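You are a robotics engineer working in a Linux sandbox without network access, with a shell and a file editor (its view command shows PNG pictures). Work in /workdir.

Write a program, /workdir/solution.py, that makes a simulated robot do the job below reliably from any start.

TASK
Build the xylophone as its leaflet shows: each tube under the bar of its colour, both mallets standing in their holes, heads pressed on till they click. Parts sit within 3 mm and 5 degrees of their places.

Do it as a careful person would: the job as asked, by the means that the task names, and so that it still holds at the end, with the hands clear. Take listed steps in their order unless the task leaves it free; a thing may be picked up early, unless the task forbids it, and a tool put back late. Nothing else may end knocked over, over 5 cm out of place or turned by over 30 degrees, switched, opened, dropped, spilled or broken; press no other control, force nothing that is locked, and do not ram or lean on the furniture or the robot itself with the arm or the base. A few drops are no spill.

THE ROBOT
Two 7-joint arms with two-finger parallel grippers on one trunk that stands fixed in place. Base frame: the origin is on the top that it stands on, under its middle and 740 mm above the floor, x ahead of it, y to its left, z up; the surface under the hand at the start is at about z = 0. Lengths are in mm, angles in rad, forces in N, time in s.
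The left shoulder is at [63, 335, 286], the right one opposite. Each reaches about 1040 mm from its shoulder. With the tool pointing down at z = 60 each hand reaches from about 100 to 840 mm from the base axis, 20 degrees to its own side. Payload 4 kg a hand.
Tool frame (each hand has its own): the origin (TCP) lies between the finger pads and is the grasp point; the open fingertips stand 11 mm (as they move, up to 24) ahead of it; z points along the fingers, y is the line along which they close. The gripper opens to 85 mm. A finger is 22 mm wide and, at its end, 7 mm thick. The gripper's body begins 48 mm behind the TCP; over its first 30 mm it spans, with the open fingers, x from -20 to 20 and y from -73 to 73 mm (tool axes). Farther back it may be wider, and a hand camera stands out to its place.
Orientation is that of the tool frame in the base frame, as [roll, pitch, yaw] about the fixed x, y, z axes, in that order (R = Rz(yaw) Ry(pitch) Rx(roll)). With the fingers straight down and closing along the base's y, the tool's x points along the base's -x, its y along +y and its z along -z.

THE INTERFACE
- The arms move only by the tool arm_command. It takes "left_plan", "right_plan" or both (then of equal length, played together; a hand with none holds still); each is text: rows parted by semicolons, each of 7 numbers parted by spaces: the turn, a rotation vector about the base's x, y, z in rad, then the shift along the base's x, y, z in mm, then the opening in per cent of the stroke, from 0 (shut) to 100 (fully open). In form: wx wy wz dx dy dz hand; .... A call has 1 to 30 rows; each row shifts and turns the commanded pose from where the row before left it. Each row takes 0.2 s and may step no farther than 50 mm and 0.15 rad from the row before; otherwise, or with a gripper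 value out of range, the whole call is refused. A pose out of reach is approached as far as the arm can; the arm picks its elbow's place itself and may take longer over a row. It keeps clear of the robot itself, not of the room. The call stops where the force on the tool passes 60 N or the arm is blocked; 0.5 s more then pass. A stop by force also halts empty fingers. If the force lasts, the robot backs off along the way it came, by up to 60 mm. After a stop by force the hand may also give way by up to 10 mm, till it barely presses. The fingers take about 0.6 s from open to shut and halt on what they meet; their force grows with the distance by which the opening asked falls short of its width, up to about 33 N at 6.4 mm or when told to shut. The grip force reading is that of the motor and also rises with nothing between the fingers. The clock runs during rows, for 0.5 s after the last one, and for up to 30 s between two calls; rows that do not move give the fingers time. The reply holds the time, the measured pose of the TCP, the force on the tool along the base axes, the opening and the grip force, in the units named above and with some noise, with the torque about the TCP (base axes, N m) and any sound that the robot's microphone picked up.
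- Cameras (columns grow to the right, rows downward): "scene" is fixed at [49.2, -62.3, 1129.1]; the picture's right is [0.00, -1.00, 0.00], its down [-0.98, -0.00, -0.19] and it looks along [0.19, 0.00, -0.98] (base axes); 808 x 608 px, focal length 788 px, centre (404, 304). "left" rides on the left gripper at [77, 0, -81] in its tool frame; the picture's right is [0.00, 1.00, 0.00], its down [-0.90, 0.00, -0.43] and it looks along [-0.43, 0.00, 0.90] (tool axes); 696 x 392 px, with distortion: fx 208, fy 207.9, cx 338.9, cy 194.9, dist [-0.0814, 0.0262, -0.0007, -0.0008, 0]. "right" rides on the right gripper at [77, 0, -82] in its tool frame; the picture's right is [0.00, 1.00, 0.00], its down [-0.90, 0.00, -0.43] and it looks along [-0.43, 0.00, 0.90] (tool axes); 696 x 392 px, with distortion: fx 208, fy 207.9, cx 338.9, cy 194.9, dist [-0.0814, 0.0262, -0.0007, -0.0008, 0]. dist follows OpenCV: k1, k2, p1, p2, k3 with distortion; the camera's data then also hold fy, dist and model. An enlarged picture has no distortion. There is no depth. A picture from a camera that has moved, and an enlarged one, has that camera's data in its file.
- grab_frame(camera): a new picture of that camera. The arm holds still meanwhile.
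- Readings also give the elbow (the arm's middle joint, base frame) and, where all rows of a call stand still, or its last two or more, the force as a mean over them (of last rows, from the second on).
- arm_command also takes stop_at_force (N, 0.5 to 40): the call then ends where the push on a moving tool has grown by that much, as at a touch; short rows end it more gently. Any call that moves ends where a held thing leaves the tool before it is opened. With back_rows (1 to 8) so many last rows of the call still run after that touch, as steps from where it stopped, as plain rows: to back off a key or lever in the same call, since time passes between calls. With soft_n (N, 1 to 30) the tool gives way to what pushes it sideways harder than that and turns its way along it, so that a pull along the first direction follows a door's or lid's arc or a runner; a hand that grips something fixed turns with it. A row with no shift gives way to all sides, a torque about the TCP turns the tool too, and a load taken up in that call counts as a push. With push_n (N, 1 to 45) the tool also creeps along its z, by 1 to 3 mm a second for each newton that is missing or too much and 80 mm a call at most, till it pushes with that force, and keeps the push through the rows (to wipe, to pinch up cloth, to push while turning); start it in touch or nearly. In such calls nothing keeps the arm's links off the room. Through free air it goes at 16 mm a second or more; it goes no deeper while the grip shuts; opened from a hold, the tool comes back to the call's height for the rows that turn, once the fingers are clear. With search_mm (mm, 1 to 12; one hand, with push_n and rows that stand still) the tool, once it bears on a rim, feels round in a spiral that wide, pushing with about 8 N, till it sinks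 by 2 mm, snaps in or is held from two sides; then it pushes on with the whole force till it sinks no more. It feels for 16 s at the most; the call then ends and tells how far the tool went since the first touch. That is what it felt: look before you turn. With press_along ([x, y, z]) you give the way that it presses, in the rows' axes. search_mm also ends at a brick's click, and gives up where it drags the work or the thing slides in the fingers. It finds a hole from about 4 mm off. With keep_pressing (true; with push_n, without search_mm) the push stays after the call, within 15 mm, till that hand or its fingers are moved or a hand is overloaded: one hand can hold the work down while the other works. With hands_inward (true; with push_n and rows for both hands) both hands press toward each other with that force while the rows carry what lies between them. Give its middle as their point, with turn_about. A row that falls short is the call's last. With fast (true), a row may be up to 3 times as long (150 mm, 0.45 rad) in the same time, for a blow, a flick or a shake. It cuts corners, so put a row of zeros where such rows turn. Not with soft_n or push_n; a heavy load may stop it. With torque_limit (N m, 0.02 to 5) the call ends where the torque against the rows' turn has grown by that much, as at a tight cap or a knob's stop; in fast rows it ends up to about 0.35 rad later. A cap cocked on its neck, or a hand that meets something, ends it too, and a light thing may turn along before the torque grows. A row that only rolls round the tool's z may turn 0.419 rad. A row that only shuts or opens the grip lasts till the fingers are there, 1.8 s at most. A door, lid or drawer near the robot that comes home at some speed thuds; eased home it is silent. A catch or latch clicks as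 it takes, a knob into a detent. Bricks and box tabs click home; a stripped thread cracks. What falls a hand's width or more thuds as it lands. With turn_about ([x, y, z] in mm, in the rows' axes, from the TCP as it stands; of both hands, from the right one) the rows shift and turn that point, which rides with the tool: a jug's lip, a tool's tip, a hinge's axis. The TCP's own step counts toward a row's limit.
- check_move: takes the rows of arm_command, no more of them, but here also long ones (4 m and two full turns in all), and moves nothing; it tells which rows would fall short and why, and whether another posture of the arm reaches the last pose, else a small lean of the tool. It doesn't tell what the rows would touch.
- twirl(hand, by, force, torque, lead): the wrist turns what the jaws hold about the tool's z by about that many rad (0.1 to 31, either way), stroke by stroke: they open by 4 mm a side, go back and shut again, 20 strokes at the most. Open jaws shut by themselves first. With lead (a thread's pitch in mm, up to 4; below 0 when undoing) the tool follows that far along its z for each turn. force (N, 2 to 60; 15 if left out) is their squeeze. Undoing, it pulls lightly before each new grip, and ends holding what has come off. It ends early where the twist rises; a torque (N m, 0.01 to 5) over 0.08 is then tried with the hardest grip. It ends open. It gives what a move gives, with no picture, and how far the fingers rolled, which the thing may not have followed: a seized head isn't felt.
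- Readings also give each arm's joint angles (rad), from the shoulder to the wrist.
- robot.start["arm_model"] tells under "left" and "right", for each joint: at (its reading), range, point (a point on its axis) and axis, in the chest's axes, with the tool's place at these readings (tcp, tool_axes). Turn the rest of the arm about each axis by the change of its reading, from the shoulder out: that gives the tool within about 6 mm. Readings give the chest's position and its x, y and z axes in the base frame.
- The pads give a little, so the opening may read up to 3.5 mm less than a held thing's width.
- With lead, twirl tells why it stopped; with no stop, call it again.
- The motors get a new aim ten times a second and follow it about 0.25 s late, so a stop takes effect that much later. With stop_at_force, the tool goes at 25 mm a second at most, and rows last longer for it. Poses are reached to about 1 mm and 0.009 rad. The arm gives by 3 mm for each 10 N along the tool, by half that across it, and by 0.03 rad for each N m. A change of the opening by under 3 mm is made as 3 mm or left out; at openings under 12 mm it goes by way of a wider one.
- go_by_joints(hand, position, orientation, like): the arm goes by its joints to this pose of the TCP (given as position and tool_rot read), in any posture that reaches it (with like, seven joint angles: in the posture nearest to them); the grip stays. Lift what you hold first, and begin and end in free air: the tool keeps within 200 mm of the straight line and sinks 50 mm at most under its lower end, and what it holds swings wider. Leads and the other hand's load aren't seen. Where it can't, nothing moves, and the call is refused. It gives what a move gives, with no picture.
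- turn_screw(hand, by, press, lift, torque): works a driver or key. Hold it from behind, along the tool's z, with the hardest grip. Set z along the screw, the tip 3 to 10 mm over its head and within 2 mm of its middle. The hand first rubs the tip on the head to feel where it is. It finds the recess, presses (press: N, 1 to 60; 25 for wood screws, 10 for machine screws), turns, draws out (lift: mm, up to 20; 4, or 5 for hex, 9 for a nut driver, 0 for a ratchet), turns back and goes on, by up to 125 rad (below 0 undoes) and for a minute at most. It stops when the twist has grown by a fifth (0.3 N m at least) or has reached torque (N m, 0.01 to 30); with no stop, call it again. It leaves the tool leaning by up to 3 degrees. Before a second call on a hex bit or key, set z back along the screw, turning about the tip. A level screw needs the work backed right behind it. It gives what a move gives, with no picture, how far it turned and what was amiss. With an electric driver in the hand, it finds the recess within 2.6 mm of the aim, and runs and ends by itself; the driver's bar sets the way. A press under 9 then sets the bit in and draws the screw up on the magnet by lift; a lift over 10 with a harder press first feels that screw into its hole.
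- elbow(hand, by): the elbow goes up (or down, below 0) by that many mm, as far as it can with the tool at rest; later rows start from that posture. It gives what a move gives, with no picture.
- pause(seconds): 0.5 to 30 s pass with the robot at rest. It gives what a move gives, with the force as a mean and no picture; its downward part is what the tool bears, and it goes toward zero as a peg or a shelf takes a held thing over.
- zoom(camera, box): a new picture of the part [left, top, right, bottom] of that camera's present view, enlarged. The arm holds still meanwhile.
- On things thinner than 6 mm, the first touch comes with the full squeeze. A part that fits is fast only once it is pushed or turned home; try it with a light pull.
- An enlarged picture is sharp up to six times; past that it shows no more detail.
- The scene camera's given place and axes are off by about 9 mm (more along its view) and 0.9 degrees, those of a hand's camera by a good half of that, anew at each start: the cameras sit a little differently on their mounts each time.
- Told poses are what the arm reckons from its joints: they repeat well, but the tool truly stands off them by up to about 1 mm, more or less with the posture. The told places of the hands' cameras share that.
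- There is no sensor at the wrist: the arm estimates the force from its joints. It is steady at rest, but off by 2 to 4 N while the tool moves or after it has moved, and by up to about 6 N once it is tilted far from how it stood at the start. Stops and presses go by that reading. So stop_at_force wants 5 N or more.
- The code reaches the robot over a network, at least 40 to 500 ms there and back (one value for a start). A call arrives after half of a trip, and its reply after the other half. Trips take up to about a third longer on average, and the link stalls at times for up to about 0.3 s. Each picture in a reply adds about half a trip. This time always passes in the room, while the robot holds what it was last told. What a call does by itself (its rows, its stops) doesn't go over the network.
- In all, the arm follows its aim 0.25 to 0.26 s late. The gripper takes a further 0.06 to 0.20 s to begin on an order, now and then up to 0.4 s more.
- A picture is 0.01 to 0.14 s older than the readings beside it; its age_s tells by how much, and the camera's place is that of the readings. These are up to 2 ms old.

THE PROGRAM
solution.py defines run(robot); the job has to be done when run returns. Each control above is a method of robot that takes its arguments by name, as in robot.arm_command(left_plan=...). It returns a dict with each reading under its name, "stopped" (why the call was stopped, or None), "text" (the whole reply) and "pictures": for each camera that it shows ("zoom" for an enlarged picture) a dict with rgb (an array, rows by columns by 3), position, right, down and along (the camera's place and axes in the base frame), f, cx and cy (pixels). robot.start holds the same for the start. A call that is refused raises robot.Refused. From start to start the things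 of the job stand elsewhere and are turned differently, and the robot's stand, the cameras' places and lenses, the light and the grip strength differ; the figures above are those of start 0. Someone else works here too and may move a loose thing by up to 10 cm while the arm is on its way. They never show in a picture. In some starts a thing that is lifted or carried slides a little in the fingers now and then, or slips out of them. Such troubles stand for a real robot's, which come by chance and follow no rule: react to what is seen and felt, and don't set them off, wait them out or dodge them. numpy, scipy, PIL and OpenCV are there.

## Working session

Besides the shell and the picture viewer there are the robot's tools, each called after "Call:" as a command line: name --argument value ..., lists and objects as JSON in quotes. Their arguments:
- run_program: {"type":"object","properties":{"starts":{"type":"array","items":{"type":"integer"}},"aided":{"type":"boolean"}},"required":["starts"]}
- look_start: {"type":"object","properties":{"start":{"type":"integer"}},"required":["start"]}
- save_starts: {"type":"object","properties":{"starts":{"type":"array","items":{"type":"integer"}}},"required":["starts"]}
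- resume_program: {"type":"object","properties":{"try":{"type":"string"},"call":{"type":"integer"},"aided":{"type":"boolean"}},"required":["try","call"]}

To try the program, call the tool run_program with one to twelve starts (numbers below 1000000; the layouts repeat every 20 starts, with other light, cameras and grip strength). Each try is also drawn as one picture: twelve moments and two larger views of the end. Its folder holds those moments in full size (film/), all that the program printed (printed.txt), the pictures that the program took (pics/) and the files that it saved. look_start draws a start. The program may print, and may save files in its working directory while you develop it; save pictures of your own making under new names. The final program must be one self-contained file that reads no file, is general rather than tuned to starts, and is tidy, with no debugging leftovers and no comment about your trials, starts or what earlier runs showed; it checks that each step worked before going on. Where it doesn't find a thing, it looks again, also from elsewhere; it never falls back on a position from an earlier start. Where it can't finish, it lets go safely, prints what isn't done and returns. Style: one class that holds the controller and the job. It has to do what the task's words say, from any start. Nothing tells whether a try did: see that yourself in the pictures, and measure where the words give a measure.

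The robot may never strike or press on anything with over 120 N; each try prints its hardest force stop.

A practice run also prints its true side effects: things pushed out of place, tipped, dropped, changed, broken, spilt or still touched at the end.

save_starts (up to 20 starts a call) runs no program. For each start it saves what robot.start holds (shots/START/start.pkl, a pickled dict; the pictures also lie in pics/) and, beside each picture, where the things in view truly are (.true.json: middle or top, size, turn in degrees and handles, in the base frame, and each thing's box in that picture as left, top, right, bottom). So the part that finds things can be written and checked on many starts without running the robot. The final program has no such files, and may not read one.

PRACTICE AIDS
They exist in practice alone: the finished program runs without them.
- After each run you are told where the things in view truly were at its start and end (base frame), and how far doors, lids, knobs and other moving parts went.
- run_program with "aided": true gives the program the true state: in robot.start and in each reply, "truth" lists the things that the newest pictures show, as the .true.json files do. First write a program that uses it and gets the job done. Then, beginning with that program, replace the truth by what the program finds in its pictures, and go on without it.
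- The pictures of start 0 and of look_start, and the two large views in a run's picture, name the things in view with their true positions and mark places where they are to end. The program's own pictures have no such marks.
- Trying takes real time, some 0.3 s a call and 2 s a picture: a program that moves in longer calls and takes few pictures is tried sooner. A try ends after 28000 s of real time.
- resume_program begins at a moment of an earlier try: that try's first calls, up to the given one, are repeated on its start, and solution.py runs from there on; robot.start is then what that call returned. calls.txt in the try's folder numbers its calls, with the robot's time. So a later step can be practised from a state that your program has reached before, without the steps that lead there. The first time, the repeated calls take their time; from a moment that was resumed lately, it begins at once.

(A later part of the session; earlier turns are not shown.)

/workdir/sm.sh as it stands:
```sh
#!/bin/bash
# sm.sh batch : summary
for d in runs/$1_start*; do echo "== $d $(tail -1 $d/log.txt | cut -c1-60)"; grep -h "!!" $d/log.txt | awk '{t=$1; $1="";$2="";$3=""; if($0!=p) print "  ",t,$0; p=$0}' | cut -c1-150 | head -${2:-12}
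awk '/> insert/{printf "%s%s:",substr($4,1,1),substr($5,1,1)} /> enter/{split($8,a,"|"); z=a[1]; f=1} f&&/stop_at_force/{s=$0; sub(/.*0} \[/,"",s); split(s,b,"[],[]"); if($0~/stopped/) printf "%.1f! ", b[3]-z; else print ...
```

Call:
run_program --starts '[230,231,232,233,234,235,236,237,238,239]' --aided true

```text
start 230: the program ran to its end; ended at 1357 s after 651 calls; force stops 0; side effects: none; picture: runs/020_start230/film.png
truly, at the start (base frame, mm): red resonator tube middle [551.0, -389.0, 37.0], turned -80.0 degrees; red-dot bar middle [398.0, 287.0, 6.0], turned -93.0 degrees; orange resonator tube middle [453.0, -203.0, 33.0], turned 138.0 degrees; orange-dot bar middle [363.0, 178.0, 6.0], turned -84.0 degrees; yellow resonator tube middle [476.0, -117.0, 29.0], turned 105.0 degrees; yellow-dot bar middle [195.0, 255.0, 6.0], turned -107.0 degrees; green resonator tube middle [381.0, -194.0, 24.0], turned 165.0 degrees; green-dot bar middle [397.0, 232.0, 6.0], turned -91.0 degrees; blue resonator tube middle [312.0, -186.0, 21.0], turned 81.0 degrees; blue-dot bar middle [474.0, 385.0, 6.0], turned 83.0 degrees; mallet stick middle [408.0, -326.0, 19.0], turned -90.0 degrees; mallet stick middle [408.0, -374.0, 19.0], turned -90.0 degrees; mallet head middle [200.0, -53.0, 12.0], turned -30.0 degrees; mallet head middle [551.0, -269.0, 12.0], turned 163.0 degrees; xylophone frame middle [378.0, -10.0, 57.0], turned -90.0 degrees; xylophone leaflet middle [632.0, -10.0, 133.0], turned -90.0 degrees
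truly, at the end (base frame, mm): red resonator tube middle [378.0, 94.0, 51.0], turned -15.0 degrees; red-dot bar middle [378.0, 95.0, 100.0], turned -90.0 degrees; orange resonator tube middle [379.0, 52.0, 55.0], turned 135.0 degrees; orange-dot bar middle [379.0, 52.0, 100.0], turned 90.0 degrees; yellow resonator tube middle [379.0, 11.0, 59.0], turned 60.0 degrees; yellow-dot bar middle [379.0, 11.0, 100.0], turned -90.0 degrees; green resonator tube middle [378.0, -31.0, 64.0], turned 165.0 degrees; green-dot bar middle [379.0, -32.0, 100.0], turned -90.0 degrees; blue resonator tube middle [379.0, -72.0, 67.0], turned 135.0 degrees; blue-dot bar middle [379.0, -74.0, 100.0], turned -90.0 degrees; mallet stick middle [347.0, -125.0, 116.0], turned 175.0 degrees; mallet stick middle [411.0, -125.0, 116.0], turned 154.0 degrees; mallet head middle [411.0, -125.0, 199.0], turned -14.0 degrees; mallet head middle [347.0, -124.0, 199.0], turned 117.0 degrees; yellow plug middle [223.0, 624.0, 6.0], turned 148.0 degrees; brown pizza-style box right front ear middle [127.0, -601.0, 2.0], turned to -0.0 degrees (shut 90.0, open 0.0)
truly, parts that move: brown pizza-style box right front ear turns from 90 (shut) to 0 (open) degrees: -0 at the start, -0 to -0 on the way, -0 at the end; brown pizza-style box right side turns from 90 (shut) to 0 (open) degrees: 0 at the start, 0 to 0 on the way, 0 at the end; brown pizza-style box left front ear turns from 90 (shut) to 0 (open) degrees: -0 at the start, -0 to -0 on the way, -0 at the end; brown pizza-style box front wall turns from 90 (shut) to 0 (open) degrees: -0 at the start, -0 to -0 on the way, -0 at the end; brown pizza-style box wall top turns from 90 (shut) to 0 (open) degrees: -0 at the start, -0 to -0 on the way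, -0 at the end
Setback: the blue bar slipped out.
Setback: the frame is not where it was.
Setback: the second stick is not where it was.
The xylophone is built.

start 231: the program ran to its end; ended at 584 s after 377 calls; force stops 0; side effects: none; picture: runs/020_start231/film.png
truly, at the start (base frame, mm): red resonator tube middle [415.0, -562.0, 37.0], turned 70.0 degrees; red-dot bar middle [433.0, -58.0, 6.0], turned -92.0 degrees; orange resonator tube middle [224.0, -474.0, 33.0], turned 17.0 degrees; orange-dot bar middle [331.0, -183.0, 6.0], turned -86.0 degrees; yellow resonator tube middle [144.0, -550.0, 29.0], turned 117.0 degrees; yellow-dot bar middle [295.0, 65.0, 6.0], turned -89.0 degrees; green resonator tube middle [243.0, -704.0, 24.0], turned 77.0 degrees; green-dot bar middle [341.0, -107.0, 6.0], turned -92.0 degrees; blue resonator tube middle [506.0, -722.0, 21.0], turned -171.0 degrees; blue-dot bar middle [354.0, 7.0, 6.0], turned -86.0 degrees; mallet stick middle [369.0, -669.0, 19.0], turned -89.0 degrees; mallet stick middle [370.0, -718.0, 19.0], turned -89.0 degrees; mallet head middle [294.0, -545.0, 12.0], turned 176.0 degrees; mallet head middle [343.0, -581.0, 12.0], turned 131.0 degrees; stick rest middle [369.0, -693.0, 10.0], turned -89.0 degrees; xylophone frame middle [328.0, -360.0, 57.0], turned -90.0 degrees
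truly, at the end (base frame, mm): red resonator tube middle [328.0, -254.0, 51.0], turned 165.0 degrees; red-dot bar middle [328.0, -255.0, 100.0], turned -89.0 degrees; orange resonator tube middle [328.0, -298.0, 55.0], turned 104.0 degrees; orange-dot bar middle [329.0, -296.0, 100.0], turned -90.0 degrees; yellow resonator tube middle [329.0, -340.0, 59.0], turned 105.0 degrees; yellow-dot bar middle [329.0, -338.0, 100.0], turned -90.0 degrees; green resonator tube middle [328.0, -381.0, 64.0], turned 119.0 degrees; green-dot bar middle [329.0, -380.0, 100.0], turned -90.0 degrees; blue resonator tube middle [327.0, -422.0, 67.0], turned -143.0 degrees; blue-dot bar middle [329.0, -422.0, 100.0], turned -90.0 degrees; mallet stick middle [296.0, -475.0, 116.0], turned 32.0 degrees; mallet stick middle [360.0, -475.0, 116.0], turned 20.0 degrees; mallet head middle [296.0, -475.0, 199.0], turned -94.0 degrees; mallet head middle [360.0, -476.0, 199.0], turned 146.0 degrees
truly, parts that move: brown pizza-style box inner wall turns from 90 (shut) to 0 (open) degrees: -0 at the start, -0 to -0 on the way, -0 at the end; brown pizza-style box left front ear turns from 90 (shut) to 0 (open) degrees: -0 at the start, -0 to -0 on the way, -0 at the end
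The xylophone is built.

start 232: the program ran to its end; ended at 721 s after 459 calls; force stops 0; side effects: none; picture: runs/020_start232/film.png
truly, at the start (base frame, mm): red resonator tube middle [183.0, -208.0, 37.0], turned 95.0 degrees; red-dot bar middle [329.0, 197.0, 6.0], turned 95.0 degrees; orange resonator tube middle [229.0, -439.0, 33.0], turned -84.0 degrees; orange-dot bar middle [341.0, 66.0, 6.0], turned -95.0 degrees; yellow resonator tube middle [191.0, -303.0, 29.0], turned -40.0 degrees; yellow-dot bar middle [451.0, 319.0, 6.0], turned -79.0 degrees; green resonator tube middle [250.0, -254.0, 24.0], turned -134.0 degrees; green-dot bar middle [365.0, 133.0, 6.0], turned -92.0 degrees; blue resonator tube middle [488.0, -295.0, 21.0], turned -96.0 degrees; blue-dot bar middle [398.0, 249.0, 6.0], turned -89.0 degrees; mallet stick middle [432.0, -427.0, 19.0], turned -83.0 degrees; mallet stick middle [439.0, -476.0, 19.0], turned -83.0 degrees; mallet head middle [241.0, -136.0, 12.0], turned 157.0 degrees; mallet head middle [420.0, -337.0, 12.0], turned -137.0 degrees; xylophone leaflet middle [627.0, -86.0, 133.0], turned -89.0 degrees; xylophone frame middle [378.0, -110.0, 57.0], turned -90.0 degrees
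truly, at the end (base frame, mm): red resonator tube middle [379.0, -5.0, 51.0], turned 135.0 degrees; red-dot bar middle [379.0, -4.0, 100.0], turned 90.0 degrees; orange resonator tube middle [379.0, -47.0, 55.0], turned 7.0 degrees; orange-dot bar middle [379.0, -46.0, 100.0], turned -90.0 degrees; yellow resonator tube middle [378.0, -88.0, 59.0], turned -21.0 degrees; yellow-dot bar middle [379.0, -88.0, 100.0], turned -90.0 degrees; green resonator tube middle [379.0, -131.0, 64.0], turned -119.0 degrees; green-dot bar middle [379.0, -131.0, 100.0], turned -90.0 degrees; blue resonator tube middle [379.0, -173.0, 67.0], turned -68.0 degrees; blue-dot bar middle [377.0, -173.0, 100.0], turned 90.0 degrees; mallet stick middle [346.0, -225.0, 116.0], turned 175.0 degrees; mallet stick middle [411.0, -224.0, 116.0], turned 135.0 degrees; mallet head middle [346.0, -225.0, 199.0], turned 37.0 degrees; mallet head middle [411.0, -224.0, 199.0], turned -127.0 degrees; brown pizza-style box right front ear middle [127.0, -701.0, 2.0], turned to -0.0 degrees (shut 90.0, open 0.0); brown pizza-style box inner wall middle [245.0, -641.0, 2.0], turned to -0.0 degrees (shut 90.0, open 0.0)
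truly, parts that move: brown pizza-style box right front ear turns from 90 (shut) to 0 (open) degrees: -0 at the start, -0 to -0 on the way, -0 at the end; brown pizza-style box inner wall turns from 90 (shut) to 0 (open) degrees: -0 at the start, -0 to -0 on the way, -0 at the end; brown pizza-style box left front ear turns from 90 (shut) to 0 (open) degrees: -0 at the start, -0 to -0 on the way, -0 at the end
The xylophone is built.

start 233: the program ran to its end; ended at 664 s after 425 calls; force stops 0; side effects: none; picture: runs/020_start233/film.png
truly, at the start (base frame, mm): red resonator tube middle [434.0, -199.0, 37.0], turned -28.0 degrees; red-dot bar middle [419.0, 301.0, 6.0], turned -89.0 degrees; orange resonator tube middle [487.0, -93.0, 33.0], turned 131.0 degrees; orange-dot bar middle [201.0, 99.0, 6.0], turned -61.0 degrees; yellow resonator tube middle [169.0, -140.0, 29.0], turned 32.0 degrees; yellow-dot bar middle [364.0, 423.0, 6.0], turned -83.0 degrees; green resonator tube middle [230.0, -107.0, 24.0], turned 178.0 degrees; green-dot bar middle [290.0, 234.0, 6.0], turned -84.0 degrees; blue resonator tube middle [372.0, -326.0, 21.0], turned 12.0 degrees; blue-dot bar middle [371.0, 360.0, 6.0], turned -88.0 degrees; mallet stick middle [510.0, -332.0, 19.0], turned -88.0 degrees; mallet stick middle [512.0, -380.0, 19.0], turned -88.0 degrees; mallet head middle [278.0, -275.0, 12.0], turned 76.0 degrees; mallet head middle [341.0, -197.0, 12.0], turned 46.0 degrees; xylophone frame middle [378.0, -10.0, 57.0], turned -90.0 degrees; stick rest middle [511.0, -356.0, 10.0], turned -88.0 degrees
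truly, at the end (base frame, mm): red resonator tube middle [377.0, 95.0, 51.0], turned 15.0 degrees; red-dot bar middle [377.0, 94.0, 100.0], turned -90.0 degrees; orange resonator tube middle [379.0, 53.0, 55.0], turned 164.0 degrees; orange-dot bar middle [377.0, 52.0, 100.0], turned -90.0 degrees; yellow resonator tube middle [378.0, 11.0, 59.0], turned -88.0 degrees; yellow-dot bar middle [377.0, 11.0, 100.0], turned -90.0 degrees; green resonator tube middle [378.0, -31.0, 64.0], turned 178.0 degrees; green-dot bar middle [377.0, -32.0, 100.0], turned -90.0 degrees; blue resonator tube middle [378.0, -74.0, 67.0], turned 45.0 degrees; blue-dot bar middle [377.0, -74.0, 100.0], turned -90.0 degrees; mallet stick middle [410.0, -125.0, 116.0], turned 56.0 degrees; mallet stick middle [346.0, -125.0, 116.0], turned 15.0 degrees; mallet head middle [410.0, -125.0, 199.0], turned 91.0 degrees; mallet head middle [346.0, -125.0, 199.0], turned -164.0 degrees; yellow plug middle [223.0, 624.0, 6.0], turned 148.0 degrees; brown pizza-style box right front ear middle [127.0, -601.0, 2.0], turned to -0.0 degrees (shut 90.0, open 0.0)
truly, parts that move: brown pizza-style box right front ear turns from 90 (shut) to 0 (open) degrees: -0 at the start, -0 to -0 on the way, -0 at the end; brown pizza-style box right side turns from 90 (shut) to 0 (open) degrees: 0 at the start, 0 to 0 on the way, 0 at the end; brown pizza-style box left front ear turns from 90 (shut) to 0 (open) degrees: -0 at the start, -0 to -0 on the way, -0 at the end; brown pizza-style box front wall turns from 90 (shut) to 0 (open) degrees: -0 at the start, -0 to -0 on the way, -0 at the end; brown pizza-style box wall top turns from 90 (shut) to 0 (open) degrees: -0 at the start, -0 to -0 on the way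, -0 at the end; brown pizza-style box inner wall turns from 90 (shut) to 0 (open) degrees: -0 at the start, -0 to -0 on the way, -0 at the end
Setback: the yellow bar slipped out.
Setback: the frame is not where it was.
The xylophone is built.

start 234: the program ran to its end; ended at 815 s after 483 calls; force stops 0; side effects: none; picture: runs/020_start234/film.png
truly, at the start (base frame, mm): red resonator tube middle [436.0, -755.0, 37.0], turned -68.0 degrees; red-dot bar middle [246.0, -170.0, 6.0], turned 89.0 degrees; orange resonator tube middle [369.0, -719.0, 33.0], turned 77.0 degrees; orange-dot bar middle [252.0, -277.0, 6.0], turned -94.0 degrees; yellow resonator tube middle [75.0, -511.0, 29.0], turned 173.0 degrees; yellow-dot bar middle [322.0, -44.0, 6.0], turned -90.0 degrees; green resonator tube middle [-4.0, -602.0, 24.0], turned 108.0 degrees; green-dot bar middle [269.0, -219.0, 6.0], turned -91.0 degrees; blue resonator tube middle [113.0, -561.0, 21.0], turned -96.0 degrees; blue-dot bar middle [135.0, -87.0, 6.0], turned 103.0 degrees; mallet stick middle [213.0, -752.0, 19.0], turned -119.0 degrees; mallet stick middle [190.0, -795.0, 19.0], turned -119.0 degrees; mallet head middle [333.0, -820.0, 12.0], turned -154.0 degrees; mallet head middle [310.0, -673.0, 12.0], turned 2.0 degrees; stick rest middle [201.0, -774.0, 10.0], turned -119.0 degrees; brown pizza-style box inner wall middle [95.0, -991.0, 2.0], turned to -0.0 degrees (shut 90.0, open 0.0)
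truly, at the end (base frame, mm): red resonator tube middle [228.0, -355.0, 51.0], turned 30.0 degrees; red-dot bar middle [228.0, -356.0, 100.0], turned 90.0 degrees; orange resonator tube middle [228.0, -397.0, 55.0], turned 71.0 degrees; orange-dot bar middle [228.0, -398.0, 100.0], turned -90.0 degrees; yellow resonator tube middle [228.0, -438.0, 59.0], turned -145.0 degrees; yellow-dot bar middle [228.0, -439.0, 100.0], turned -89.0 degrees; green resonator tube middle [229.0, -482.0, 64.0], turned 170.0 degrees; green-dot bar middle [227.0, -481.0, 100.0], turned -90.0 degrees; blue resonator tube middle [227.0, -523.0, 67.0], turned -107.0 degrees; blue-dot bar middle [228.0, -523.0, 100.0], turned 90.0 degrees; mallet stick middle [196.0, -575.0, 116.0], turned 27.0 degrees; mallet stick middle [260.0, -575.0, 116.0], turned 47.0 degrees; mallet head middle [261.0, -576.0, 200.0], turned -140.0 degrees; mallet head middle [196.0, -575.0, 200.0], turned 2.0 degrees; xylophone frame middle [228.0, -460.0, 57.0], turned -90.0 degrees; stick rest middle [201.0, -775.0, 10.0], turned -118.0 degrees
truly, parts that move: brown pizza-style box inner wall turns from 90 (shut) to 0 (open) degrees: -0 at the start, -0 to -0 on the way, -0 at the end; brown pizza-style box wall top turns from 90 (shut) to 0 (open) degrees: -0 at the start, -0 to -0 on the way, -0 at the end; brown pizza-style box left front ear turns from 90 (shut) to 0 (open) degrees: -0 at the start, -0 to -0 on the way, -0 at the end
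Setback: there is no grip on the second stick.
Setback: there is no grip on the first stick.
Setback: there is no grip on the second stick.
Setback: there is no grip on the first stick.
Setback: there is no grip on the second stick.
Setback: there is no grip on the first stick.
Setback: there is no grip on the second stick.
Setback: there is no grip on the first stick.
Setback: the frame is not where it was.
The xylophone is built.

start 235: the program ran to its end; ended at 646 s after 429 calls; force stops 0; side effects: none; picture: runs/020_start235/film.png
truly, at the start (base frame, mm): red resonator tube middle [485.0, -371.0, 37.0], turned -52.0 degrees; red-dot bar middle [349.0, 243.0, 6.0], turned -88.0 degrees; orange resonator tube middle [151.0, -329.0, 33.0], turned -93.0 degrees; orange-dot bar middle [349.0, 119.0, 6.0], turned -87.0 degrees; yellow resonator tube middle [328.0, -313.0, 29.0], turned -97.0 degrees; yellow-dot bar middle [331.0, 376.0, 6.0], turned 95.0 degrees; green resonator tube middle [212.0, -112.0, 24.0], turned 151.0 degrees; green-dot bar middle [277.0, 185.0, 6.0], turned -83.0 degrees; blue resonator tube middle [395.0, -270.0, 21.0], turned 176.0 degrees; blue-dot bar middle [322.0, 300.0, 6.0], turned -85.0 degrees; mallet stick middle [358.0, -375.0, 19.0], turned -86.0 degrees; mallet stick middle [361.0, -424.0, 19.0], turned -86.0 degrees; mallet head middle [233.0, -406.0, 12.0], turned -89.0 degrees; mallet head middle [132.0, -174.0, 12.0], turned 37.0 degrees; stick rest middle [359.0, -400.0, 10.0], turned -86.0 degrees; xylophone leaflet middle [562.0, -60.0, 133.0], turned -91.0 degrees
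truly, at the end (base frame, mm): red resonator tube middle [328.0, 45.0, 51.0], turned 15.0 degrees; red-dot bar middle [329.0, 45.0, 100.0], turned -90.0 degrees; orange resonator tube middle [328.0, 3.0, 55.0], turned -5.0 degrees; orange-dot bar middle [329.0, 2.0, 100.0], turned -90.0 degrees; yellow resonator tube middle [329.0, -39.0, 59.0], turned 130.0 degrees; yellow-dot bar middle [329.0, -40.0, 100.0], turned 90.0 degrees; green resonator tube middle [328.0, -81.0, 64.0], turned 120.0 degrees; green-dot bar middle [329.0, -82.0, 100.0], turned -90.0 degrees; blue resonator tube middle [328.0, -123.0, 67.0], turned -154.0 degrees; blue-dot bar middle [328.0, -123.0, 100.0], turned -90.0 degrees; mallet stick middle [361.0, -174.0, 116.0], turned 163.0 degrees; mallet stick middle [296.0, -175.0, 116.0], turned 154.0 degrees; mallet head middle [297.0, -175.0, 199.0], turned -44.0 degrees; mallet head middle [361.0, -174.0, 199.0], turned 81.0 degrees; brown pizza-style box front wall middle [195.0, -650.0, 2.0], turned to -0.0 degrees (shut 90.0, open 0.0); brown pizza-style box wall top middle [195.0, -620.0, 2.0], turned to -0.0 degrees (shut 90.0, open 0.0)
truly, parts that move: brown pizza-style box front wall turns from 90 (shut) to 0 (open) degrees: -0 at the start, -0 to -0 on the way, -0 at the end; brown pizza-style box wall top turns from 90 (shut) to 0 (open) degrees: -0 at the start, -0 to -0 on the way, -0 at the end; brown pizza-style box left front ear turns from 90 (shut) to 0 (open) degrees: -0 at the start, -0 to -0 on the way, -0 at the end; brown pizza-style box inner wall turns from 90 (shut) to 0 (open) degrees: -0 at the start, -0 to -0 on the way, -0 at the end
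Setback: the green bar is not where it was.
The xylophone is built.

start 236: the program ran to its end; ended at 709 s after 403 calls; force stops 0; side effects: none; picture: runs/020_start236/film.png
truly, at the start (base frame, mm): red resonator tube middle [197.0, -358.0, 37.0], turned 76.0 degrees; red-dot bar middle [425.0, -67.0, 6.0], turned -92.0 degrees; orange resonator tube middle [491.0, -586.0, 33.0], turned 61.0 degrees; orange-dot bar middle [376.0, -168.0, 6.0], turned -94.0 degrees; yellow resonator tube middle [487.0, -400.0, 29.0], turned 156.0 degrees; yellow-dot bar middle [488.0, 63.0, 6.0], turned -82.0 degrees; green resonator tube middle [157.0, -706.0, 24.0], turned -9.0 degrees; green-dot bar middle [398.0, -117.0, 6.0], turned -91.0 degrees; blue resonator tube middle [198.0, -559.0, 21.0], turned 158.0 degrees; blue-dot bar middle [294.0, 12.0, 6.0], turned -73.0 degrees; mallet stick middle [400.0, -671.0, 19.0], turned -93.0 degrees; mallet stick middle [397.0, -720.0, 19.0], turned -93.0 degrees; mallet head middle [402.0, -552.0, 12.0], turned 178.0 degrees; mallet head middle [266.0, -411.0, 12.0], turned -9.0 degrees; xylophone frame middle [378.0, -360.0, 57.0], turned -90.0 degrees; blue patch lead middle [482.0, 179.0, 3.0]
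truly, at the end (base frame, mm): red resonator tube middle [378.0, -255.0, 51.0], turned -150.0 degrees; red-dot bar middle [378.0, -255.0, 100.0], turned -90.0 degrees; orange resonator tube middle [378.0, -297.0, 55.0], turned 164.0 degrees; orange-dot bar middle [378.0, -297.0, 100.0], turned -90.0 degrees; yellow resonator tube middle [378.0, -339.0, 59.0], turned 106.0 degrees; yellow-dot bar middle [378.0, -338.0, 100.0], turned -90.0 degrees; green resonator tube middle [379.0, -381.0, 64.0], turned 8.0 degrees; green-dot bar middle [378.0, -380.0, 100.0], turned -90.0 degrees; blue resonator tube middle [378.0, -423.0, 67.0], turned -155.0 degrees; blue-dot bar middle [379.0, -422.0, 100.0], turned -90.0 degrees; mallet stick middle [347.0, -475.0, 116.0], turned 34.0 degrees; mallet stick middle [411.0, -475.0, 116.0], turned 110.0 degrees; mallet head middle [411.0, -475.0, 199.0], turned -166.0 degrees; mallet head middle [347.0, -475.0, 199.0], turned 81.0 degrees
truly, parts that move: brown pizza-style box inner wall turns from 90 (shut) to 0 (open) degrees: -0 at the start, -0 to -0 on the way, -0 at the end; brown pizza-style box wall top turns from 90 (shut) to 0 (open) degrees: -0 at the start, -0 to -0 on the way, -0 at the end; brown pizza-style box left front ear turns from 90 (shut) to 0 (open) degrees: -0 at the start, -0 to -0 on the way, -0 at the end
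Setback: the yellow bar is not where it was.
The xylophone is built.

start 237: the program ran to its end; ended at 745 s after 398 calls; force stops 0; side effects: none; picture: runs/020_start237/film.png
truly, at the start (base frame, mm): red resonator tube middle [505.0, -246.0, 37.0], turned 76.0 degrees; red-dot bar middle [446.0, 293.0, 6.0], turned -94.0 degrees; orange resonator tube middle [489.0, 40.0, 33.0], turned 148.0 degrees; orange-dot bar middle [221.0, 162.0, 6.0], turned -87.0 degrees; yellow resonator tube middle [231.0, 6.0, 29.0], turned 109.0 degrees; yellow-dot bar middle [309.0, 435.0, 6.0], turned -94.0 degrees; green resonator tube middle [118.0, -220.0, 24.0], turned 98.0 degrees; green-dot bar middle [388.0, 227.0, 6.0], turned -95.0 degrees; blue resonator tube middle [373.0, -223.0, 21.0], turned -46.0 degrees; blue-dot bar middle [368.0, 370.0, 6.0], turned -98.0 degrees; mallet stick middle [405.0, -306.0, 19.0], turned -87.0 degrees; mallet stick middle [407.0, -354.0, 19.0], turned -88.0 degrees; mallet head middle [495.0, -79.0, 12.0], turned 43.0 degrees; mallet head middle [498.0, -152.0, 12.0], turned -118.0 degrees; xylophone frame middle [378.0, -10.0, 57.0], turned -90.0 degrees; xylophone leaflet middle [634.0, -29.0, 133.0], turned -90.0 degrees
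truly, at the end (base frame, mm): red resonator tube middle [378.0, 95.0, 51.0], turned 122.0 degrees; red-dot bar middle [379.0, 95.0, 100.0], turned -90.0 degrees; orange resonator tube middle [378.0, 53.0, 55.0], turned 177.0 degrees; orange-dot bar middle [379.0, 54.0, 100.0], turned -90.0 degrees; yellow resonator tube middle [378.0, 11.0, 59.0], turned 107.0 degrees; yellow-dot bar middle [379.0, 12.0, 100.0], turned -90.0 degrees; green resonator tube middle [379.0, -30.0, 64.0], turned 73.0 degrees; green-dot bar middle [379.0, -30.0, 100.0], turned -90.0 degrees; blue resonator tube middle [379.0, -73.0, 67.0], turned -15.0 degrees; blue-dot bar middle [379.0, -72.0, 100.0], turned -90.0 degrees; mallet stick middle [410.0, -125.0, 116.0], turned -179.0 degrees; mallet stick middle [347.0, -124.0, 116.0], turned 154.0 degrees; mallet head middle [347.0, -124.0, 199.0], turned 133.0 degrees; mallet head middle [410.0, -125.0, 199.0], turned -89.0 degrees; brown pizza-style box right front ear middle [127.0, -601.0, 2.0], turned to -0.0 degrees (shut 90.0, open 0.0); brown pizza-style box right side middle [127.0, -703.0, 2.0], turned to 0.0 degrees (shut 90.0, open 0.0)
truly, parts that move: brown pizza-style box right front ear turns from 90 (shut) to 0 (open) degrees: -0 at the start, -0 to -0 on the way, -0 at the end; brown pizza-style box right side turns from 90 (shut) to 0 (open) degrees: 0 at the start, 0 to 0 on the way, 0 at the end; brown pizza-style box left front ear turns from 90 (shut) to 0 (open) degrees: -0 at the start, -0 to -0 on the way, -0 at the end; brown pizza-style box front wall turns from 90 (shut) to 0 (open) degrees: -0 at the start, -0 to -0 on the way, -0 at the end; brown pizza-style box wall top turns from 90 (shut) to 0 (open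) degrees: -0 at the start, -0 to -0 on the way, -0 at the end
The xylophone is built.

start 238: the program ran to its end; ended at 641 s after 406 calls; force stops 0; side effects: none; picture: runs/020_start238/film.png
truly, at the start (base frame, mm): red resonator tube middle [220.0, -579.0, 37.0], turned -120.0 degrees; red-dot bar middle [414.0, -66.0, 6.0], turned -94.0 degrees; orange resonator tube middle [432.0, -294.0, 33.0], turned 137.0 degrees; orange-dot bar middle [348.0, -175.0, 6.0], turned -91.0 degrees; yellow resonator tube middle [527.0, -613.0, 29.0], turned -107.0 degrees; yellow-dot bar middle [399.0, 84.0, 6.0], turned -87.0 degrees; green resonator tube middle [453.0, -767.0, 24.0], turned -32.0 degrees; green-dot bar middle [366.0, -123.0, 6.0], turned -86.0 degrees; blue resonator tube middle [373.0, -583.0, 21.0], turned 74.0 degrees; blue-dot bar middle [242.0, -6.0, 6.0], turned -84.0 degrees; mallet stick middle [382.0, -654.0, 19.0], turned -93.0 degrees; mallet stick middle [380.0, -703.0, 19.0], turned -93.0 degrees; mallet head middle [274.0, -549.0, 12.0], turned -103.0 degrees; mallet head middle [429.0, -512.0, 12.0], turned -32.0 degrees; xylophone frame middle [328.0, -360.0, 57.0], turned -90.0 degrees; xylophone leaflet middle [582.0, -360.0, 133.0], turned -90.0 degrees
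truly, at the end (base frame, mm): red resonator tube middle [329.0, -255.0, 51.0], turned -129.0 degrees; red-dot bar middle [329.0, -255.0, 100.0], turned -91.0 degrees; orange resonator tube middle [329.0, -297.0, 55.0], turned -165.0 degrees; orange-dot bar middle [329.0, -297.0, 100.0], turned -91.0 degrees; yellow resonator tube middle [328.0, -339.0, 59.0], turned -90.0 degrees; yellow-dot bar middle [329.0, -339.0, 100.0], turned -91.0 degrees; green resonator tube middle [328.0, -381.0, 64.0], turned -46.0 degrees; green-dot bar middle [329.0, -381.0, 100.0], turned -91.0 degrees; blue resonator tube middle [327.0, -423.0, 67.0], turned 104.0 degrees; blue-dot bar middle [327.0, -423.0, 100.0], turned -91.0 degrees; mallet stick middle [296.0, -475.0, 116.0], turned 33.0 degrees; mallet stick middle [360.0, -475.0, 116.0], turned 16.0 degrees; mallet head middle [296.0, -475.0, 200.0], turned -69.0 degrees; mallet head middle [360.0, -475.0, 199.0], turned -33.0 degrees
truly, parts that move: brown pizza-style box left front ear turns from 90 (shut) to 0 (open) degrees: -0 at the start, -0 to -0 on the way, -0 at the end
Setback: the green bar slipped out.
The xylophone is built.

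start 239: the program ran to its end; ended at 632 s after 426 calls; force stops 0; side effects: none; picture: runs/020_start239/film.png
truly, at the start (base frame, mm): red resonator tube middle [347.0, -208.0, 37.0], turned 143.0 degrees; red-dot bar middle [377.0, 293.0, 6.0], turned -92.0 degrees; orange resonator tube middle [219.0, 57.0, 33.0], turned 89.0 degrees; orange-dot bar middle [494.0, 86.0, 6.0], turned 10.0 degrees; yellow resonator tube middle [194.0, -271.0, 29.0], turned 144.0 degrees; yellow-dot bar middle [418.0, 417.0, 6.0], turned -86.0 degrees; green resonator tube middle [285.0, -279.0, 24.0], turned -34.0 degrees; green-dot bar middle [214.0, 181.0, 6.0], turned 70.0 degrees; blue resonator tube middle [157.0, -117.0, 21.0], turned -37.0 degrees; blue-dot bar middle [406.0, 354.0, 6.0], turned -80.0 degrees; mallet stick middle [461.0, -294.0, 19.0], turned -108.0 degrees; mallet stick middle [446.0, -340.0, 19.0], turned -108.0 degrees; mallet head middle [421.0, -221.0, 12.0], turned 159.0 degrees; mallet head middle [265.0, -344.0, 12.0], turned 165.0 degrees; stick rest middle [453.0, -317.0, 10.0], turned -108.0 degrees; xylophone frame middle [378.0, -10.0, 57.0], turned -90.0 degrees
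truly, at the end (base frame, mm): red resonator tube middle [377.0, 95.0, 51.0], turned 139.0 degrees; red-dot bar middle [379.0, 95.0, 100.0], turned -90.0 degrees; orange resonator tube middle [378.0, 53.0, 55.0], turned 89.0 degrees; orange-dot bar middle [378.0, 52.0, 100.0], turned 90.0 degrees; yellow resonator tube middle [377.0, 11.0, 59.0], turned 155.0 degrees; yellow-dot bar middle [379.0, 11.0, 100.0], turned -90.0 degrees; green resonator tube middle [378.0, -31.0, 64.0], turned -13.0 degrees; green-dot bar middle [379.0, -32.0, 100.0], turned -90.0 degrees; blue resonator tube middle [379.0, -73.0, 67.0], turned 11.0 degrees; blue-dot bar middle [379.0, -74.0, 100.0], turned -90.0 degrees; mallet stick middle [410.0, -125.0, 116.0], turned 72.0 degrees; mallet stick middle [346.0, -125.0, 116.0], turned 154.0 degrees; mallet head middle [410.0, -125.0, 199.0], turned -96.0 degrees; mallet head middle [346.0, -125.0, 200.0], turned -164.0 degrees; yellow plug middle [223.0, 624.0, 6.0], turned 148.0 degrees; brown pizza-style box right front ear middle [127.0, -601.0, 2.0], turned to -0.0 degrees (shut 90.0, open 0.0)
truly, parts that move: brown pizza-style box right front ear turns from 90 (shut) to 0 (open) degrees: -0 at the start, -0 to -0 on the way, -0 at the end; brown pizza-style box right side turns from 90 (shut) to 0 (open) degrees: 0 at the start, 0 to 0 on the way, 0 at the end; brown pizza-style box left front ear turns from 90 (shut) to 0 (open) degrees: -0 at the start, -0 to -0 on the way, -0 at the end; brown pizza-style box front wall turns from 90 (shut) to 0 (open) degrees: -0 at the start, -0 to -0 on the way, -0 at the end; brown pizza-style box wall top turns from 90 (shut) to 0 (open) degrees: -0 at the start, -0 to -0 on the way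, -0 at the end; brown pizza-style box inner wall turns from 90 (shut) to 0 (open) degrees: -0 at the start, -0 to -0 on the way, -0 at the end
The xylophone is built.
```

```bash
cd /workdir && ./sm.sh 020 && ls runs/020_start230 runs/020_start230/film | head -40; cat mont.py
```

```text
== runs/020_start230 1356.5  end 1426.2640919685364 239.776961148 170
   380.2    RuntimeError('the blue bar slipped out')
   722.5    RuntimeError('the frame is not where it was')
   917.5    RuntimeError('the second stick is not where it was')
bt:-3.7! -1.7! -0.3! . gt:. yt:. ot:. rt:. bb:yb:. rb:. rb:. . . ob:. bb:-0.9! -0.6! -1.0! -1.4! . gb:0.1! -0.5! -1.8! -0.6! . fs:. ss:. fh:. snap22 sh:. snap22 
== runs/020_start231  583.4  end 722.1556181907654 78.446039995 106
bt:. gt:. yt:. ot:. rt:. bb:. gb:. yb:. ob:. rb:. fs:. ss:. fh:. snap17 sh:. snap17 
== runs/020_start232  720.9  end 863.8302779197693 91.76575387 118
bt:. gt:. yt:. ot:. rt:. bb:. gb:. yb:. ob:0.2! 0.0! 0.1! 0.5! . rb:0.0! 0.0! 0.0! 0.2! . fs:. ss:. fh:. snap17 sh:. snap17 
== runs/020_start233  663.6  end 809.6970438957214 84.604752163 117
   355.4    RuntimeError('the yellow bar slipped out')
   487.0    RuntimeError('the frame is not where it was')
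bt:. gt:. yt:. ot:. rt:. bb:. gb:. yb:ob:. rb:. yb:. fs:fs:. ss:. fh:. snap17 sh:. snap22 
== runs/020_start234  814.6  end 1010.4338612556458 170.614147331 135
   441.3    RuntimeError('there is no grip on the second stick')
   473.0    RuntimeError('there is no grip on the first stick')
   511.6    RuntimeError('there is no grip on the second stick')
   511.6    RuntimeError('there is no grip on the first stick')
   551.6    RuntimeError('there is no grip on the second stick')
   551.6    RuntimeError('there is no grip on the first stick')
   596.9    RuntimeError('there is no grip on the second stick')
   596.9    RuntimeError('there is no grip on the first stick')
   656.5    RuntimeError('the frame is not where it was')
bt:. gt:. yt:. ot:. rt:. bb:. gb:. yb:. ob:. rb:. ss:ss:. fs:. fh:. snap17 sh:. snap12 
== runs/020_start235  645.6  end 823.2241189479828 92.64537792 116
   335.5    RuntimeError('the green bar is not where it was')
bt:. . -0.6! . gt:. yt:. ot:. rt:. bb:. yb:. ob:. rb:. gb:. fs:. ss:. fh:. snap17 sh:. snap17 
== runs/020_start236  708.2  end 858.3736577033997 98.806580008 111
   398.1    RuntimeError('the yellow bar is not where it was')
bt:. gt:. yt:. ot:. rt:. bb:. gb:. ob:. rb:. yb:. fs:. ss:. fh:. snap17 sh:. snap17 
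== runs/020_start237  744.3  end 864.249838590622 81.064425734 107
bt:. gt:. yt:. ot:. rt:. bb:. gb:. yb:. ob:. rb:. fs:. ss:. fh:. snap17 sh:. snap22 
== runs/020_start238  640.9  end 788.3601987361908 82.008795125 113
   336.9    RuntimeError('the green bar slipped out')
bt:. gt:. yt:. ot:. rt:. bb:. gb:yb:. ob:. rb:. gb:. fs:. ss:. fh:. snap17 sh:. snap17 
== runs/020_start239  631.8  end 787.33416223526 80.835274927 113
bt:-2.8! -0.6! -0.8! . gt:. yt:. ot:. rt:. bb:. gb:. yb:. ob:0.5! 0.3! 0.7! . rb:0.5! . fs:. ss:. fh:. snap17 sh:. snap17 
runs/020_start230:
calls.txt
film
film.png
log.txt
pics
printed.txt
snaps.pkl
solution.py
truth.pkl
views.pkl

runs/020_start230/film:
00_0s.png
01_46s.png
02_83s.png
03_149s.png
04_209s.png
05_295s.png
06_456s.png
07_654s.png
08_851s.png
09_1053s.png
10_1233s.png
11_1357s.png
import sys,cv2,numpy as np,glob
def mont(ims,cols,out,scale=1):
    ims=[cv2.imread(i) if isinstance(i,str) else i for i in ims]
    ims=[cv2.cvtColor(i,cv2.COLOR_GRAY2BGR) if i.ndim==2 else i for i in ims]
    if scale!=1: ims=[cv2.resize(i,None,fx=scale,fy=scale,interpolation=cv2.INTER_AREA) for i in ims]
    rows=[]
    W=max(i.shape[1] for i in ims)
    for k in range(0,len(ims),cols):
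        r=ims[k:k+cols];H=max(i.shape[0] for i in r)
        r=[cv2.copyMakeBorder(i,0,H-i.shape[0],0,W-i.shape[1],0) for i in r]+[np.zeros((H,W,3),np.uint8)]*(cols-len(r))
        rows.append(np.hstack(r))
    cv2.imwrite(out,np.vstack(rows))
if __name__=='__main__':
    mont(sys.argv[3:],int(sys.argv[1]),'v/a.jpg',float(sys.argv[2]))
```

```bash
cd /workdir && cat src/c_vision.py src/d_map.py
```

```text
# ---------------------------------------------------------------- pictures

TABLE_TINT = (0.13, 0.25)

# Each colour is a region in r = log(R/G), y = log(G/B) and the log of the relative
# brightness v; its terms are all positive inside the region.
COLOUR_RULES = {
    "red": lambda r, y, v: (r - 0.42, 0.3 * r - y, y + 0.2),
    "orange": lambda r, y, v: (r - 0.36, r - 0.22 - 0.4 * y, y - 0.1 - 0.35 * r),
    "yellow": lambda r, y, v: (y - 0.35 - r, r + 0.1, y - 0.46),
    "green": lambda r, y, v: (-0.1 - r, y),
    "blue": lambda r, y, v: (0.1 - r, -0.22 - y),
    "rosewood": lambda r, y, v: (r - y + 0.02, r - 0.06, y + 0.25),
    "beech": lambda r, y, v: (r - 0.23, y - 0.6 * r, 0.35 + r - y),
    "black": lambda r, y, v: (0.14 - r + 0.3 * np.maximum(-v - 0.8, 0), r + 0.3,
                              0.16 - y + 0.3 * np.maximum(-v - 0.8, 0), y + 0.35, (-0.3 - v) / 3),
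    "white": lambda r, y, v: (0.2 - 0.5 * r - y, 0.16 - r, r + 0.15, y + 0.2, (v + 0.8) / 3),
}


def tints(image):
    logs = np.log(cv2.GaussianBlur(image, (0, 0), 1.0) + 6)
    return logs[..., 0] - logs[..., 1], logs[..., 1] - logs[..., 2], logs.mean(axis=2)


def colour_cast(views):
    """How far a camera shifts the tints, judged by the commonest one: the table's."""
    samples = np.hstack([np.reshape(tints(view.image[::4, ::4])[:2], (2, -1)) for view in views]).T
    mode = np.median(samples, axis=0)
    for radius in (0.15, 0.1, 0.06, 0.06):
        mode = np.median(samples[np.linalg.norm(samples - mode, axis=1) < radius], axis=0)
    return mode - TABLE_TINT


def make_view(picture, lens, gap):
    """A picture with its camera's corrected pose and a mask of what the fingers leave free."""
    told = pose_from_axes(picture["position"], picture["right"], picture["down"], picture["along"])
    view = Record(image=cv2.GaussianBlur(picture["rgb"].astype(np.float32), (0, 0), 0.7),
                  told=told, camera=told @ lens.correction, tool=told @ inverse(lens.mount),
                  focal=picture["f"], middle=np.array([picture["cx"], picture["cy"]]) - 0.5,
                  lens=lens, likeness={})
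    view.free = np.zeros(view.image.shape[:2], np.float32)
    view.free[3:-3, 3:-3] = 1
    hand = finger_solids(round(gap)) + [HAND_BODY[0] - 5 * UP]
    return masked(view, [apply(view.tool, points) for points in hand])


def masked(view, solids):
    """The view without what these solids hide."""
    free = view.free.copy()
    for points in solids:
        hull = cv2.convexHull(project(view, points).astype(np.int32))
        cv2.fillConvexPoly(free, hull, 0)
        cv2.polylines(free, [hull], True, 0, int(view.focal / 40))
    return Record(**{**vars(view), "free": free})


def project(view, points):
    seen = (points - view.camera[:3, 3]) @ view.camera[:3, :3]
    return view.focal * seen[..., :2] / np.maximum(seen[..., 2:], 5) + view.middle


def on_level(view, pixels, height):
    """Where the rays through these pixels meet a level plane."""
    rays = np.insert((pixels - view.middle) / view.focal, 2, 1, axis=-1) @ view.camera[:3, :3].T
    eye = view.camera[:3, 3]
    return eye + rays * (height - eye[2]) / np.minimum(rays[..., 2:], -0.05)


def sample(image, pixels):
    if not pixels.size:
        return np.zeros(pixels.shape[:-1] + image.shape[2:])
    grid = np.atleast_3d(pixels.T).T.astype(np.float32) if pixels.ndim == 2 else pixels
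    values = cv2.remap(image, grid.astype(np.float32), None, cv2.INTER_LINEAR)
    return values.reshape(pixels.shape[:-1] + image.shape[2:])


def likeness(view, colour):
    """For each pixel, from 0 to 1, how well it has a colour; glare may cut off orange's red."""
    if colour not in view.likeness:
        r, y, v = tints(view.image)
        v = v - np.percentile(v[::4, ::4], 65)
        if colour == "dark":
            values = -v / 1.4
        else:
            r, y = r - view.lens.cast[0], y - view.lens.cast[1]
            reds = [r, r + 0.22 * (view.image[..., 0] > 246)] if colour == "orange" else [r]
            margins = [np.min(COLOUR_RULES[colour](red, y, v), axis=0) for red in reds]
            values = 0.5 + 0.5 * np.tanh(np.max(margins, axis=0) / 0.07)
        view.likeness[colour] = values.astype(np.float32)
    return view.likeness[colour]


def facing(view, placed, flat):
    """Whether a mark is turned far enough toward the camera to show its colour."""
    return unit(view.camera[:3, 3] - apply(placed, flat.points.mean(axis=0))) @ placed[:3, 2] > 0.25


def contour(view, model, placed, heights=None):
    """Points on the model's edges that a view should show, with outward normals in pixels."""
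    drawn = [part for part in model.solids if model.kind != "frame" or part.colour]
    shapes = [project(view, apply(placed, part.points)).astype(np.float32) for part in drawn]
    orders = [cv2.convexHull(shape, returnPoints=False).ravel() for shape in shapes]
    loops = [(part.points[order], part.colour, 1, part) for part, order in zip(drawn, orders)]
    for part in model.marks:
        if facing(view, placed, part):
            loops.append((part.points, part.colour, 1 if part.outside else -1, None))
    found = []
    for loop, (corners, colour, sense, owner) in enumerate(loops):
        corners = np.vstack([corners, corners[:1]])
        steps = np.diff(project(view, apply(placed, corners)), axis=0)
        run = np.r_[0, np.cumsum(np.linalg.norm(steps, axis=1) + 1e-6)]
        count = int(np.clip(run[-1] / 6, 12, 160))
        at = np.interp((np.arange(count) + 0.5) * run[-1] / count, run, np.arange(len(run)))
        edge = at.astype(int)
        points = corners[edge] + (at - edge)[:, None] * (corners[edge + 1] - corners[edge])
        pixels = project(view, apply(placed, points))
        kept = np.ones(count, bool)
        for part, shape, order in zip(drawn, shapes, orders):
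            if owner is not None and part is not owner:
                kept &= ~within(shape[order], pixels)
        normals = sense * unit(steps[edge][:, ::-1] * (1, -1) + 1e-9)
        weights = np.full(count, (0.5 if not colour else 1 if owner else 1.5) / np.sqrt(count))
        columns = points, pixels, normals, np.full(count, colour or ""), weights, np.full(count, loop)
        found.append([column[kept] for column in columns])
    points, pixels, normals, colours, weights, loops = map(np.concatenate, zip(*found))
    shown = sample(view.free, pixels) > 0.99
    if heights is not None:
        shown &= in_sight(heights, apply(placed, points), view.camera[:3, 3])
    return Record(points=points[shown], pixels=pixels[shown], normals=normals[shown],
                  colours=colours[shown], weights=weights[shown], loops=loops[shown],
                  share=weights[shown].sum() / (weights.sum() + 1e-9))


def within(polygon, pixels):
    sides = np.roll(polygon, -1, axis=0) - polygon
    offsets = pixels[:, None] - polygon
    left = sides[:, 0] * offsets[..., 1] - sides[:, 1] * offsets[..., 0]
    return (left > -1.5 * np.linalg.norm(sides, axis=1)).all(axis=1)


def across(edges, offsets):
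    return edges.pixels[:, None] + edges.normals[:, None] * np.asarray(offsets)[:, None]


def colour_profiles(view, edges, offsets):
    """For each edge point, the likeness of its own colour along its normal."""
    lines = across(edges, offsets)
    profiles = np.zeros(lines.shape[:2])
    for colour in set(edges.colours) - {""}:
        own = edges.colours == colour
        profiles[own] = sample(likeness(view, colour), lines[own])
    return profiles


def find_edges(view, edges, reach, by_colour=False, by_contrast=True):
    """For each edge point, the offset in pixels of the picture's edge, and its strength."""
    offsets = np.linspace(-reach, reach, 2 * int(max(reach / 1.2, 6)) + 1)
    inner, outer = (sample(view.image, across(edges, offsets + side)) for side in (-1, 1))
    steps = np.linalg.norm(inner - outer, axis=2) / (np.linalg.norm(inner + outer, axis=2) + 150)
    steps *= 33 * by_contrast
    if by_colour:
        inner, outer = (colour_profiles(view, edges, offsets + side) for side in (-2, 2))
        steps = np.where(edges.colours[:, None] == "", steps, 2 * (inner - outer))
    steps *= sample(view.free, across(edges, offsets))
    best = np.argmax(steps * np.exp(-0.5 * (offsets / reach) ** 2), axis=1).clip(1, len(offsets) - 2)
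    before, peak, after = (steps[np.arange(len(best)), best + k] for k in (-1, 0, 1))
    bend = np.minimum(before - 2 * peak + after, -1e-6)
    gaps = offsets[best] + np.clip(0.5 * (before - after) / bend, -1, 1) * (offsets[1] - offsets[0])
    return gaps, np.clip(peak - 0.25, 0, 1) * (np.abs(gaps) < 0.95 * reach)


def fit(views, model, guess, spread, reach, heights=None, axes=None):
    """The pose at which a model's edges lie on those of the pictures.

    The guess may be off by `spread`: three turns and three shifts in the frame `axes`.
    Edges are sought up to `reach` mm from it, first by colour and at last by contrast.
    """
    axes = pose(guess[:3, 3]) if axes is None else axes
    spread, state = np.asarray(spread, float), np.zeros(6)
    rest = inverse(axes) @ guess
    scales = [view.focal / np.linalg.norm(guess[:3, 3] - view.camera[:3, 3]) for view in views]
    stages = [reach, reach, reach / 2, reach / 4, 0, 0]
    for stage in stages:
        placed = axes @ pose(state[3:], state[:3]) @ rest
        slopes, swells, gaps, weights = [], [], [], []
        for view, scale in zip(views, scales):
            edges = contour(view, model, placed, heights)
            if len(edges.points) < 8:
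                continue
            width = max(stage * scale, 4) if stage else max(0.8 * scale, 3)
            gap, strength = find_edges(view, edges, width, by_colour=stage > 0, by_contrast=stage < 3)
            moved = [project(view, apply(axes @ pose(s[3:], s[:3]) @ rest, edges.points))
                     for s in state + 1e-4 * np.eye(6)]
            slopes.append(((moved - edges.pixels) * edges.normals).sum(axis=2).T / 1e-4 / width)
            swells.append((edges.loops[:, None] == np.unique(edges.loops)) * (0.5 + 0.15 * scale) / width)
            gaps.append(gap / width)
            weights.append(strength)
        if not gaps:
            break
        slopes = np.hstack([np.vstack(slopes) * spread, block_diag(*swells)])
        gaps, weights, step = np.hstack(gaps), np.hstack(weights), np.zeros(slopes.shape[1])
        pull = np.r_[state / spread, step[6:]]
        for tolerance in (1, 0.5, 0.3, 0.2):
            trust = 3 * weights / (1 + ((gaps - slopes @ step) / tolerance) ** 2)
            step = np.linalg.solve((slopes.T * trust) @ slopes + np.eye(len(step)),
                                   (slopes.T * trust) @ gaps - pull)
        state = state + step[:6] * spread
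    return axes @ pose(state[3:], state[:3]) @ rest


def agreement(view, model, placed, heights=None):
    """How well a picture bears out a pose (0 to 1), and what share of the edges it can show."""
    edges = contour(view, model, placed, heights)
    if len(edges.points) < 12:
        return 0.0, 0.0
    depth = max(2.5, 1.2 * view.focal / np.linalg.norm(placed[:3, 3] - view.camera[:3, 3]))
    inside, outside = colour_profiles(view, edges, (-depth, depth)).T
    gap, strength = find_edges(view, edges, depth + 1)
    sharp = strength * (np.abs(gap) < 0.7 * depth)
    step = np.clip((inside - outside) / 0.45, -1, 1)
    support = np.where(edges.colours == "", sharp, 0.6 * step + 0.4 * sharp * (step > -0.2))
    score, dot = np.average(support, weights=edges.weights), edges.loops == 1
    if model.kind == "bar" and dot.sum() > 8:
        score = min(score, 0.15 + 2 * support[dot].mean())
    return float(score), edges.share


# ---------------------------------------------------------------- the height map

MAP_CORNER = np.array([-350.0, -1200.0])
MAP_SHAPE = (2200, 1400)


def height_map(solids, margin=0):
    """The height of the highest solid over each square millimetre, widened by a margin."""
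    heights = np.zeros(MAP_SHAPE, np.float32)
    for points in sorted(solids, key=lambda points: points[:, 2].max()):
        hull = cv2.convexHull(np.round(points[:, :2] - MAP_CORNER).astype(np.int32))
        top = float(points[:, 2].max())
        cv2.fillConvexPoly(heights, hull, top)
        if margin:
            cv2.polylines(heights, [hull], True, top, 2 * margin)
    return heights


def height_under(heights, points):
    cells = np.round(points[..., :2] - MAP_CORNER).astype(int)
    return heights[cells[..., 1].clip(0, MAP_SHAPE[0] - 1), cells[..., 0].clip(0, MAP_SHAPE[1] - 1)]


def headroom(heights, points):
    return float((points[:, 2] - height_under(heights, points)).min())


def in_sight(heights, points, eye):
    rays = points[:, None] + unit(eye - points)[:, None] * np.geomspace(4, 220, 64)[:, None]
    return (rays[..., 2] > height_under(heights, rays) - 1).all(axis=1)
```

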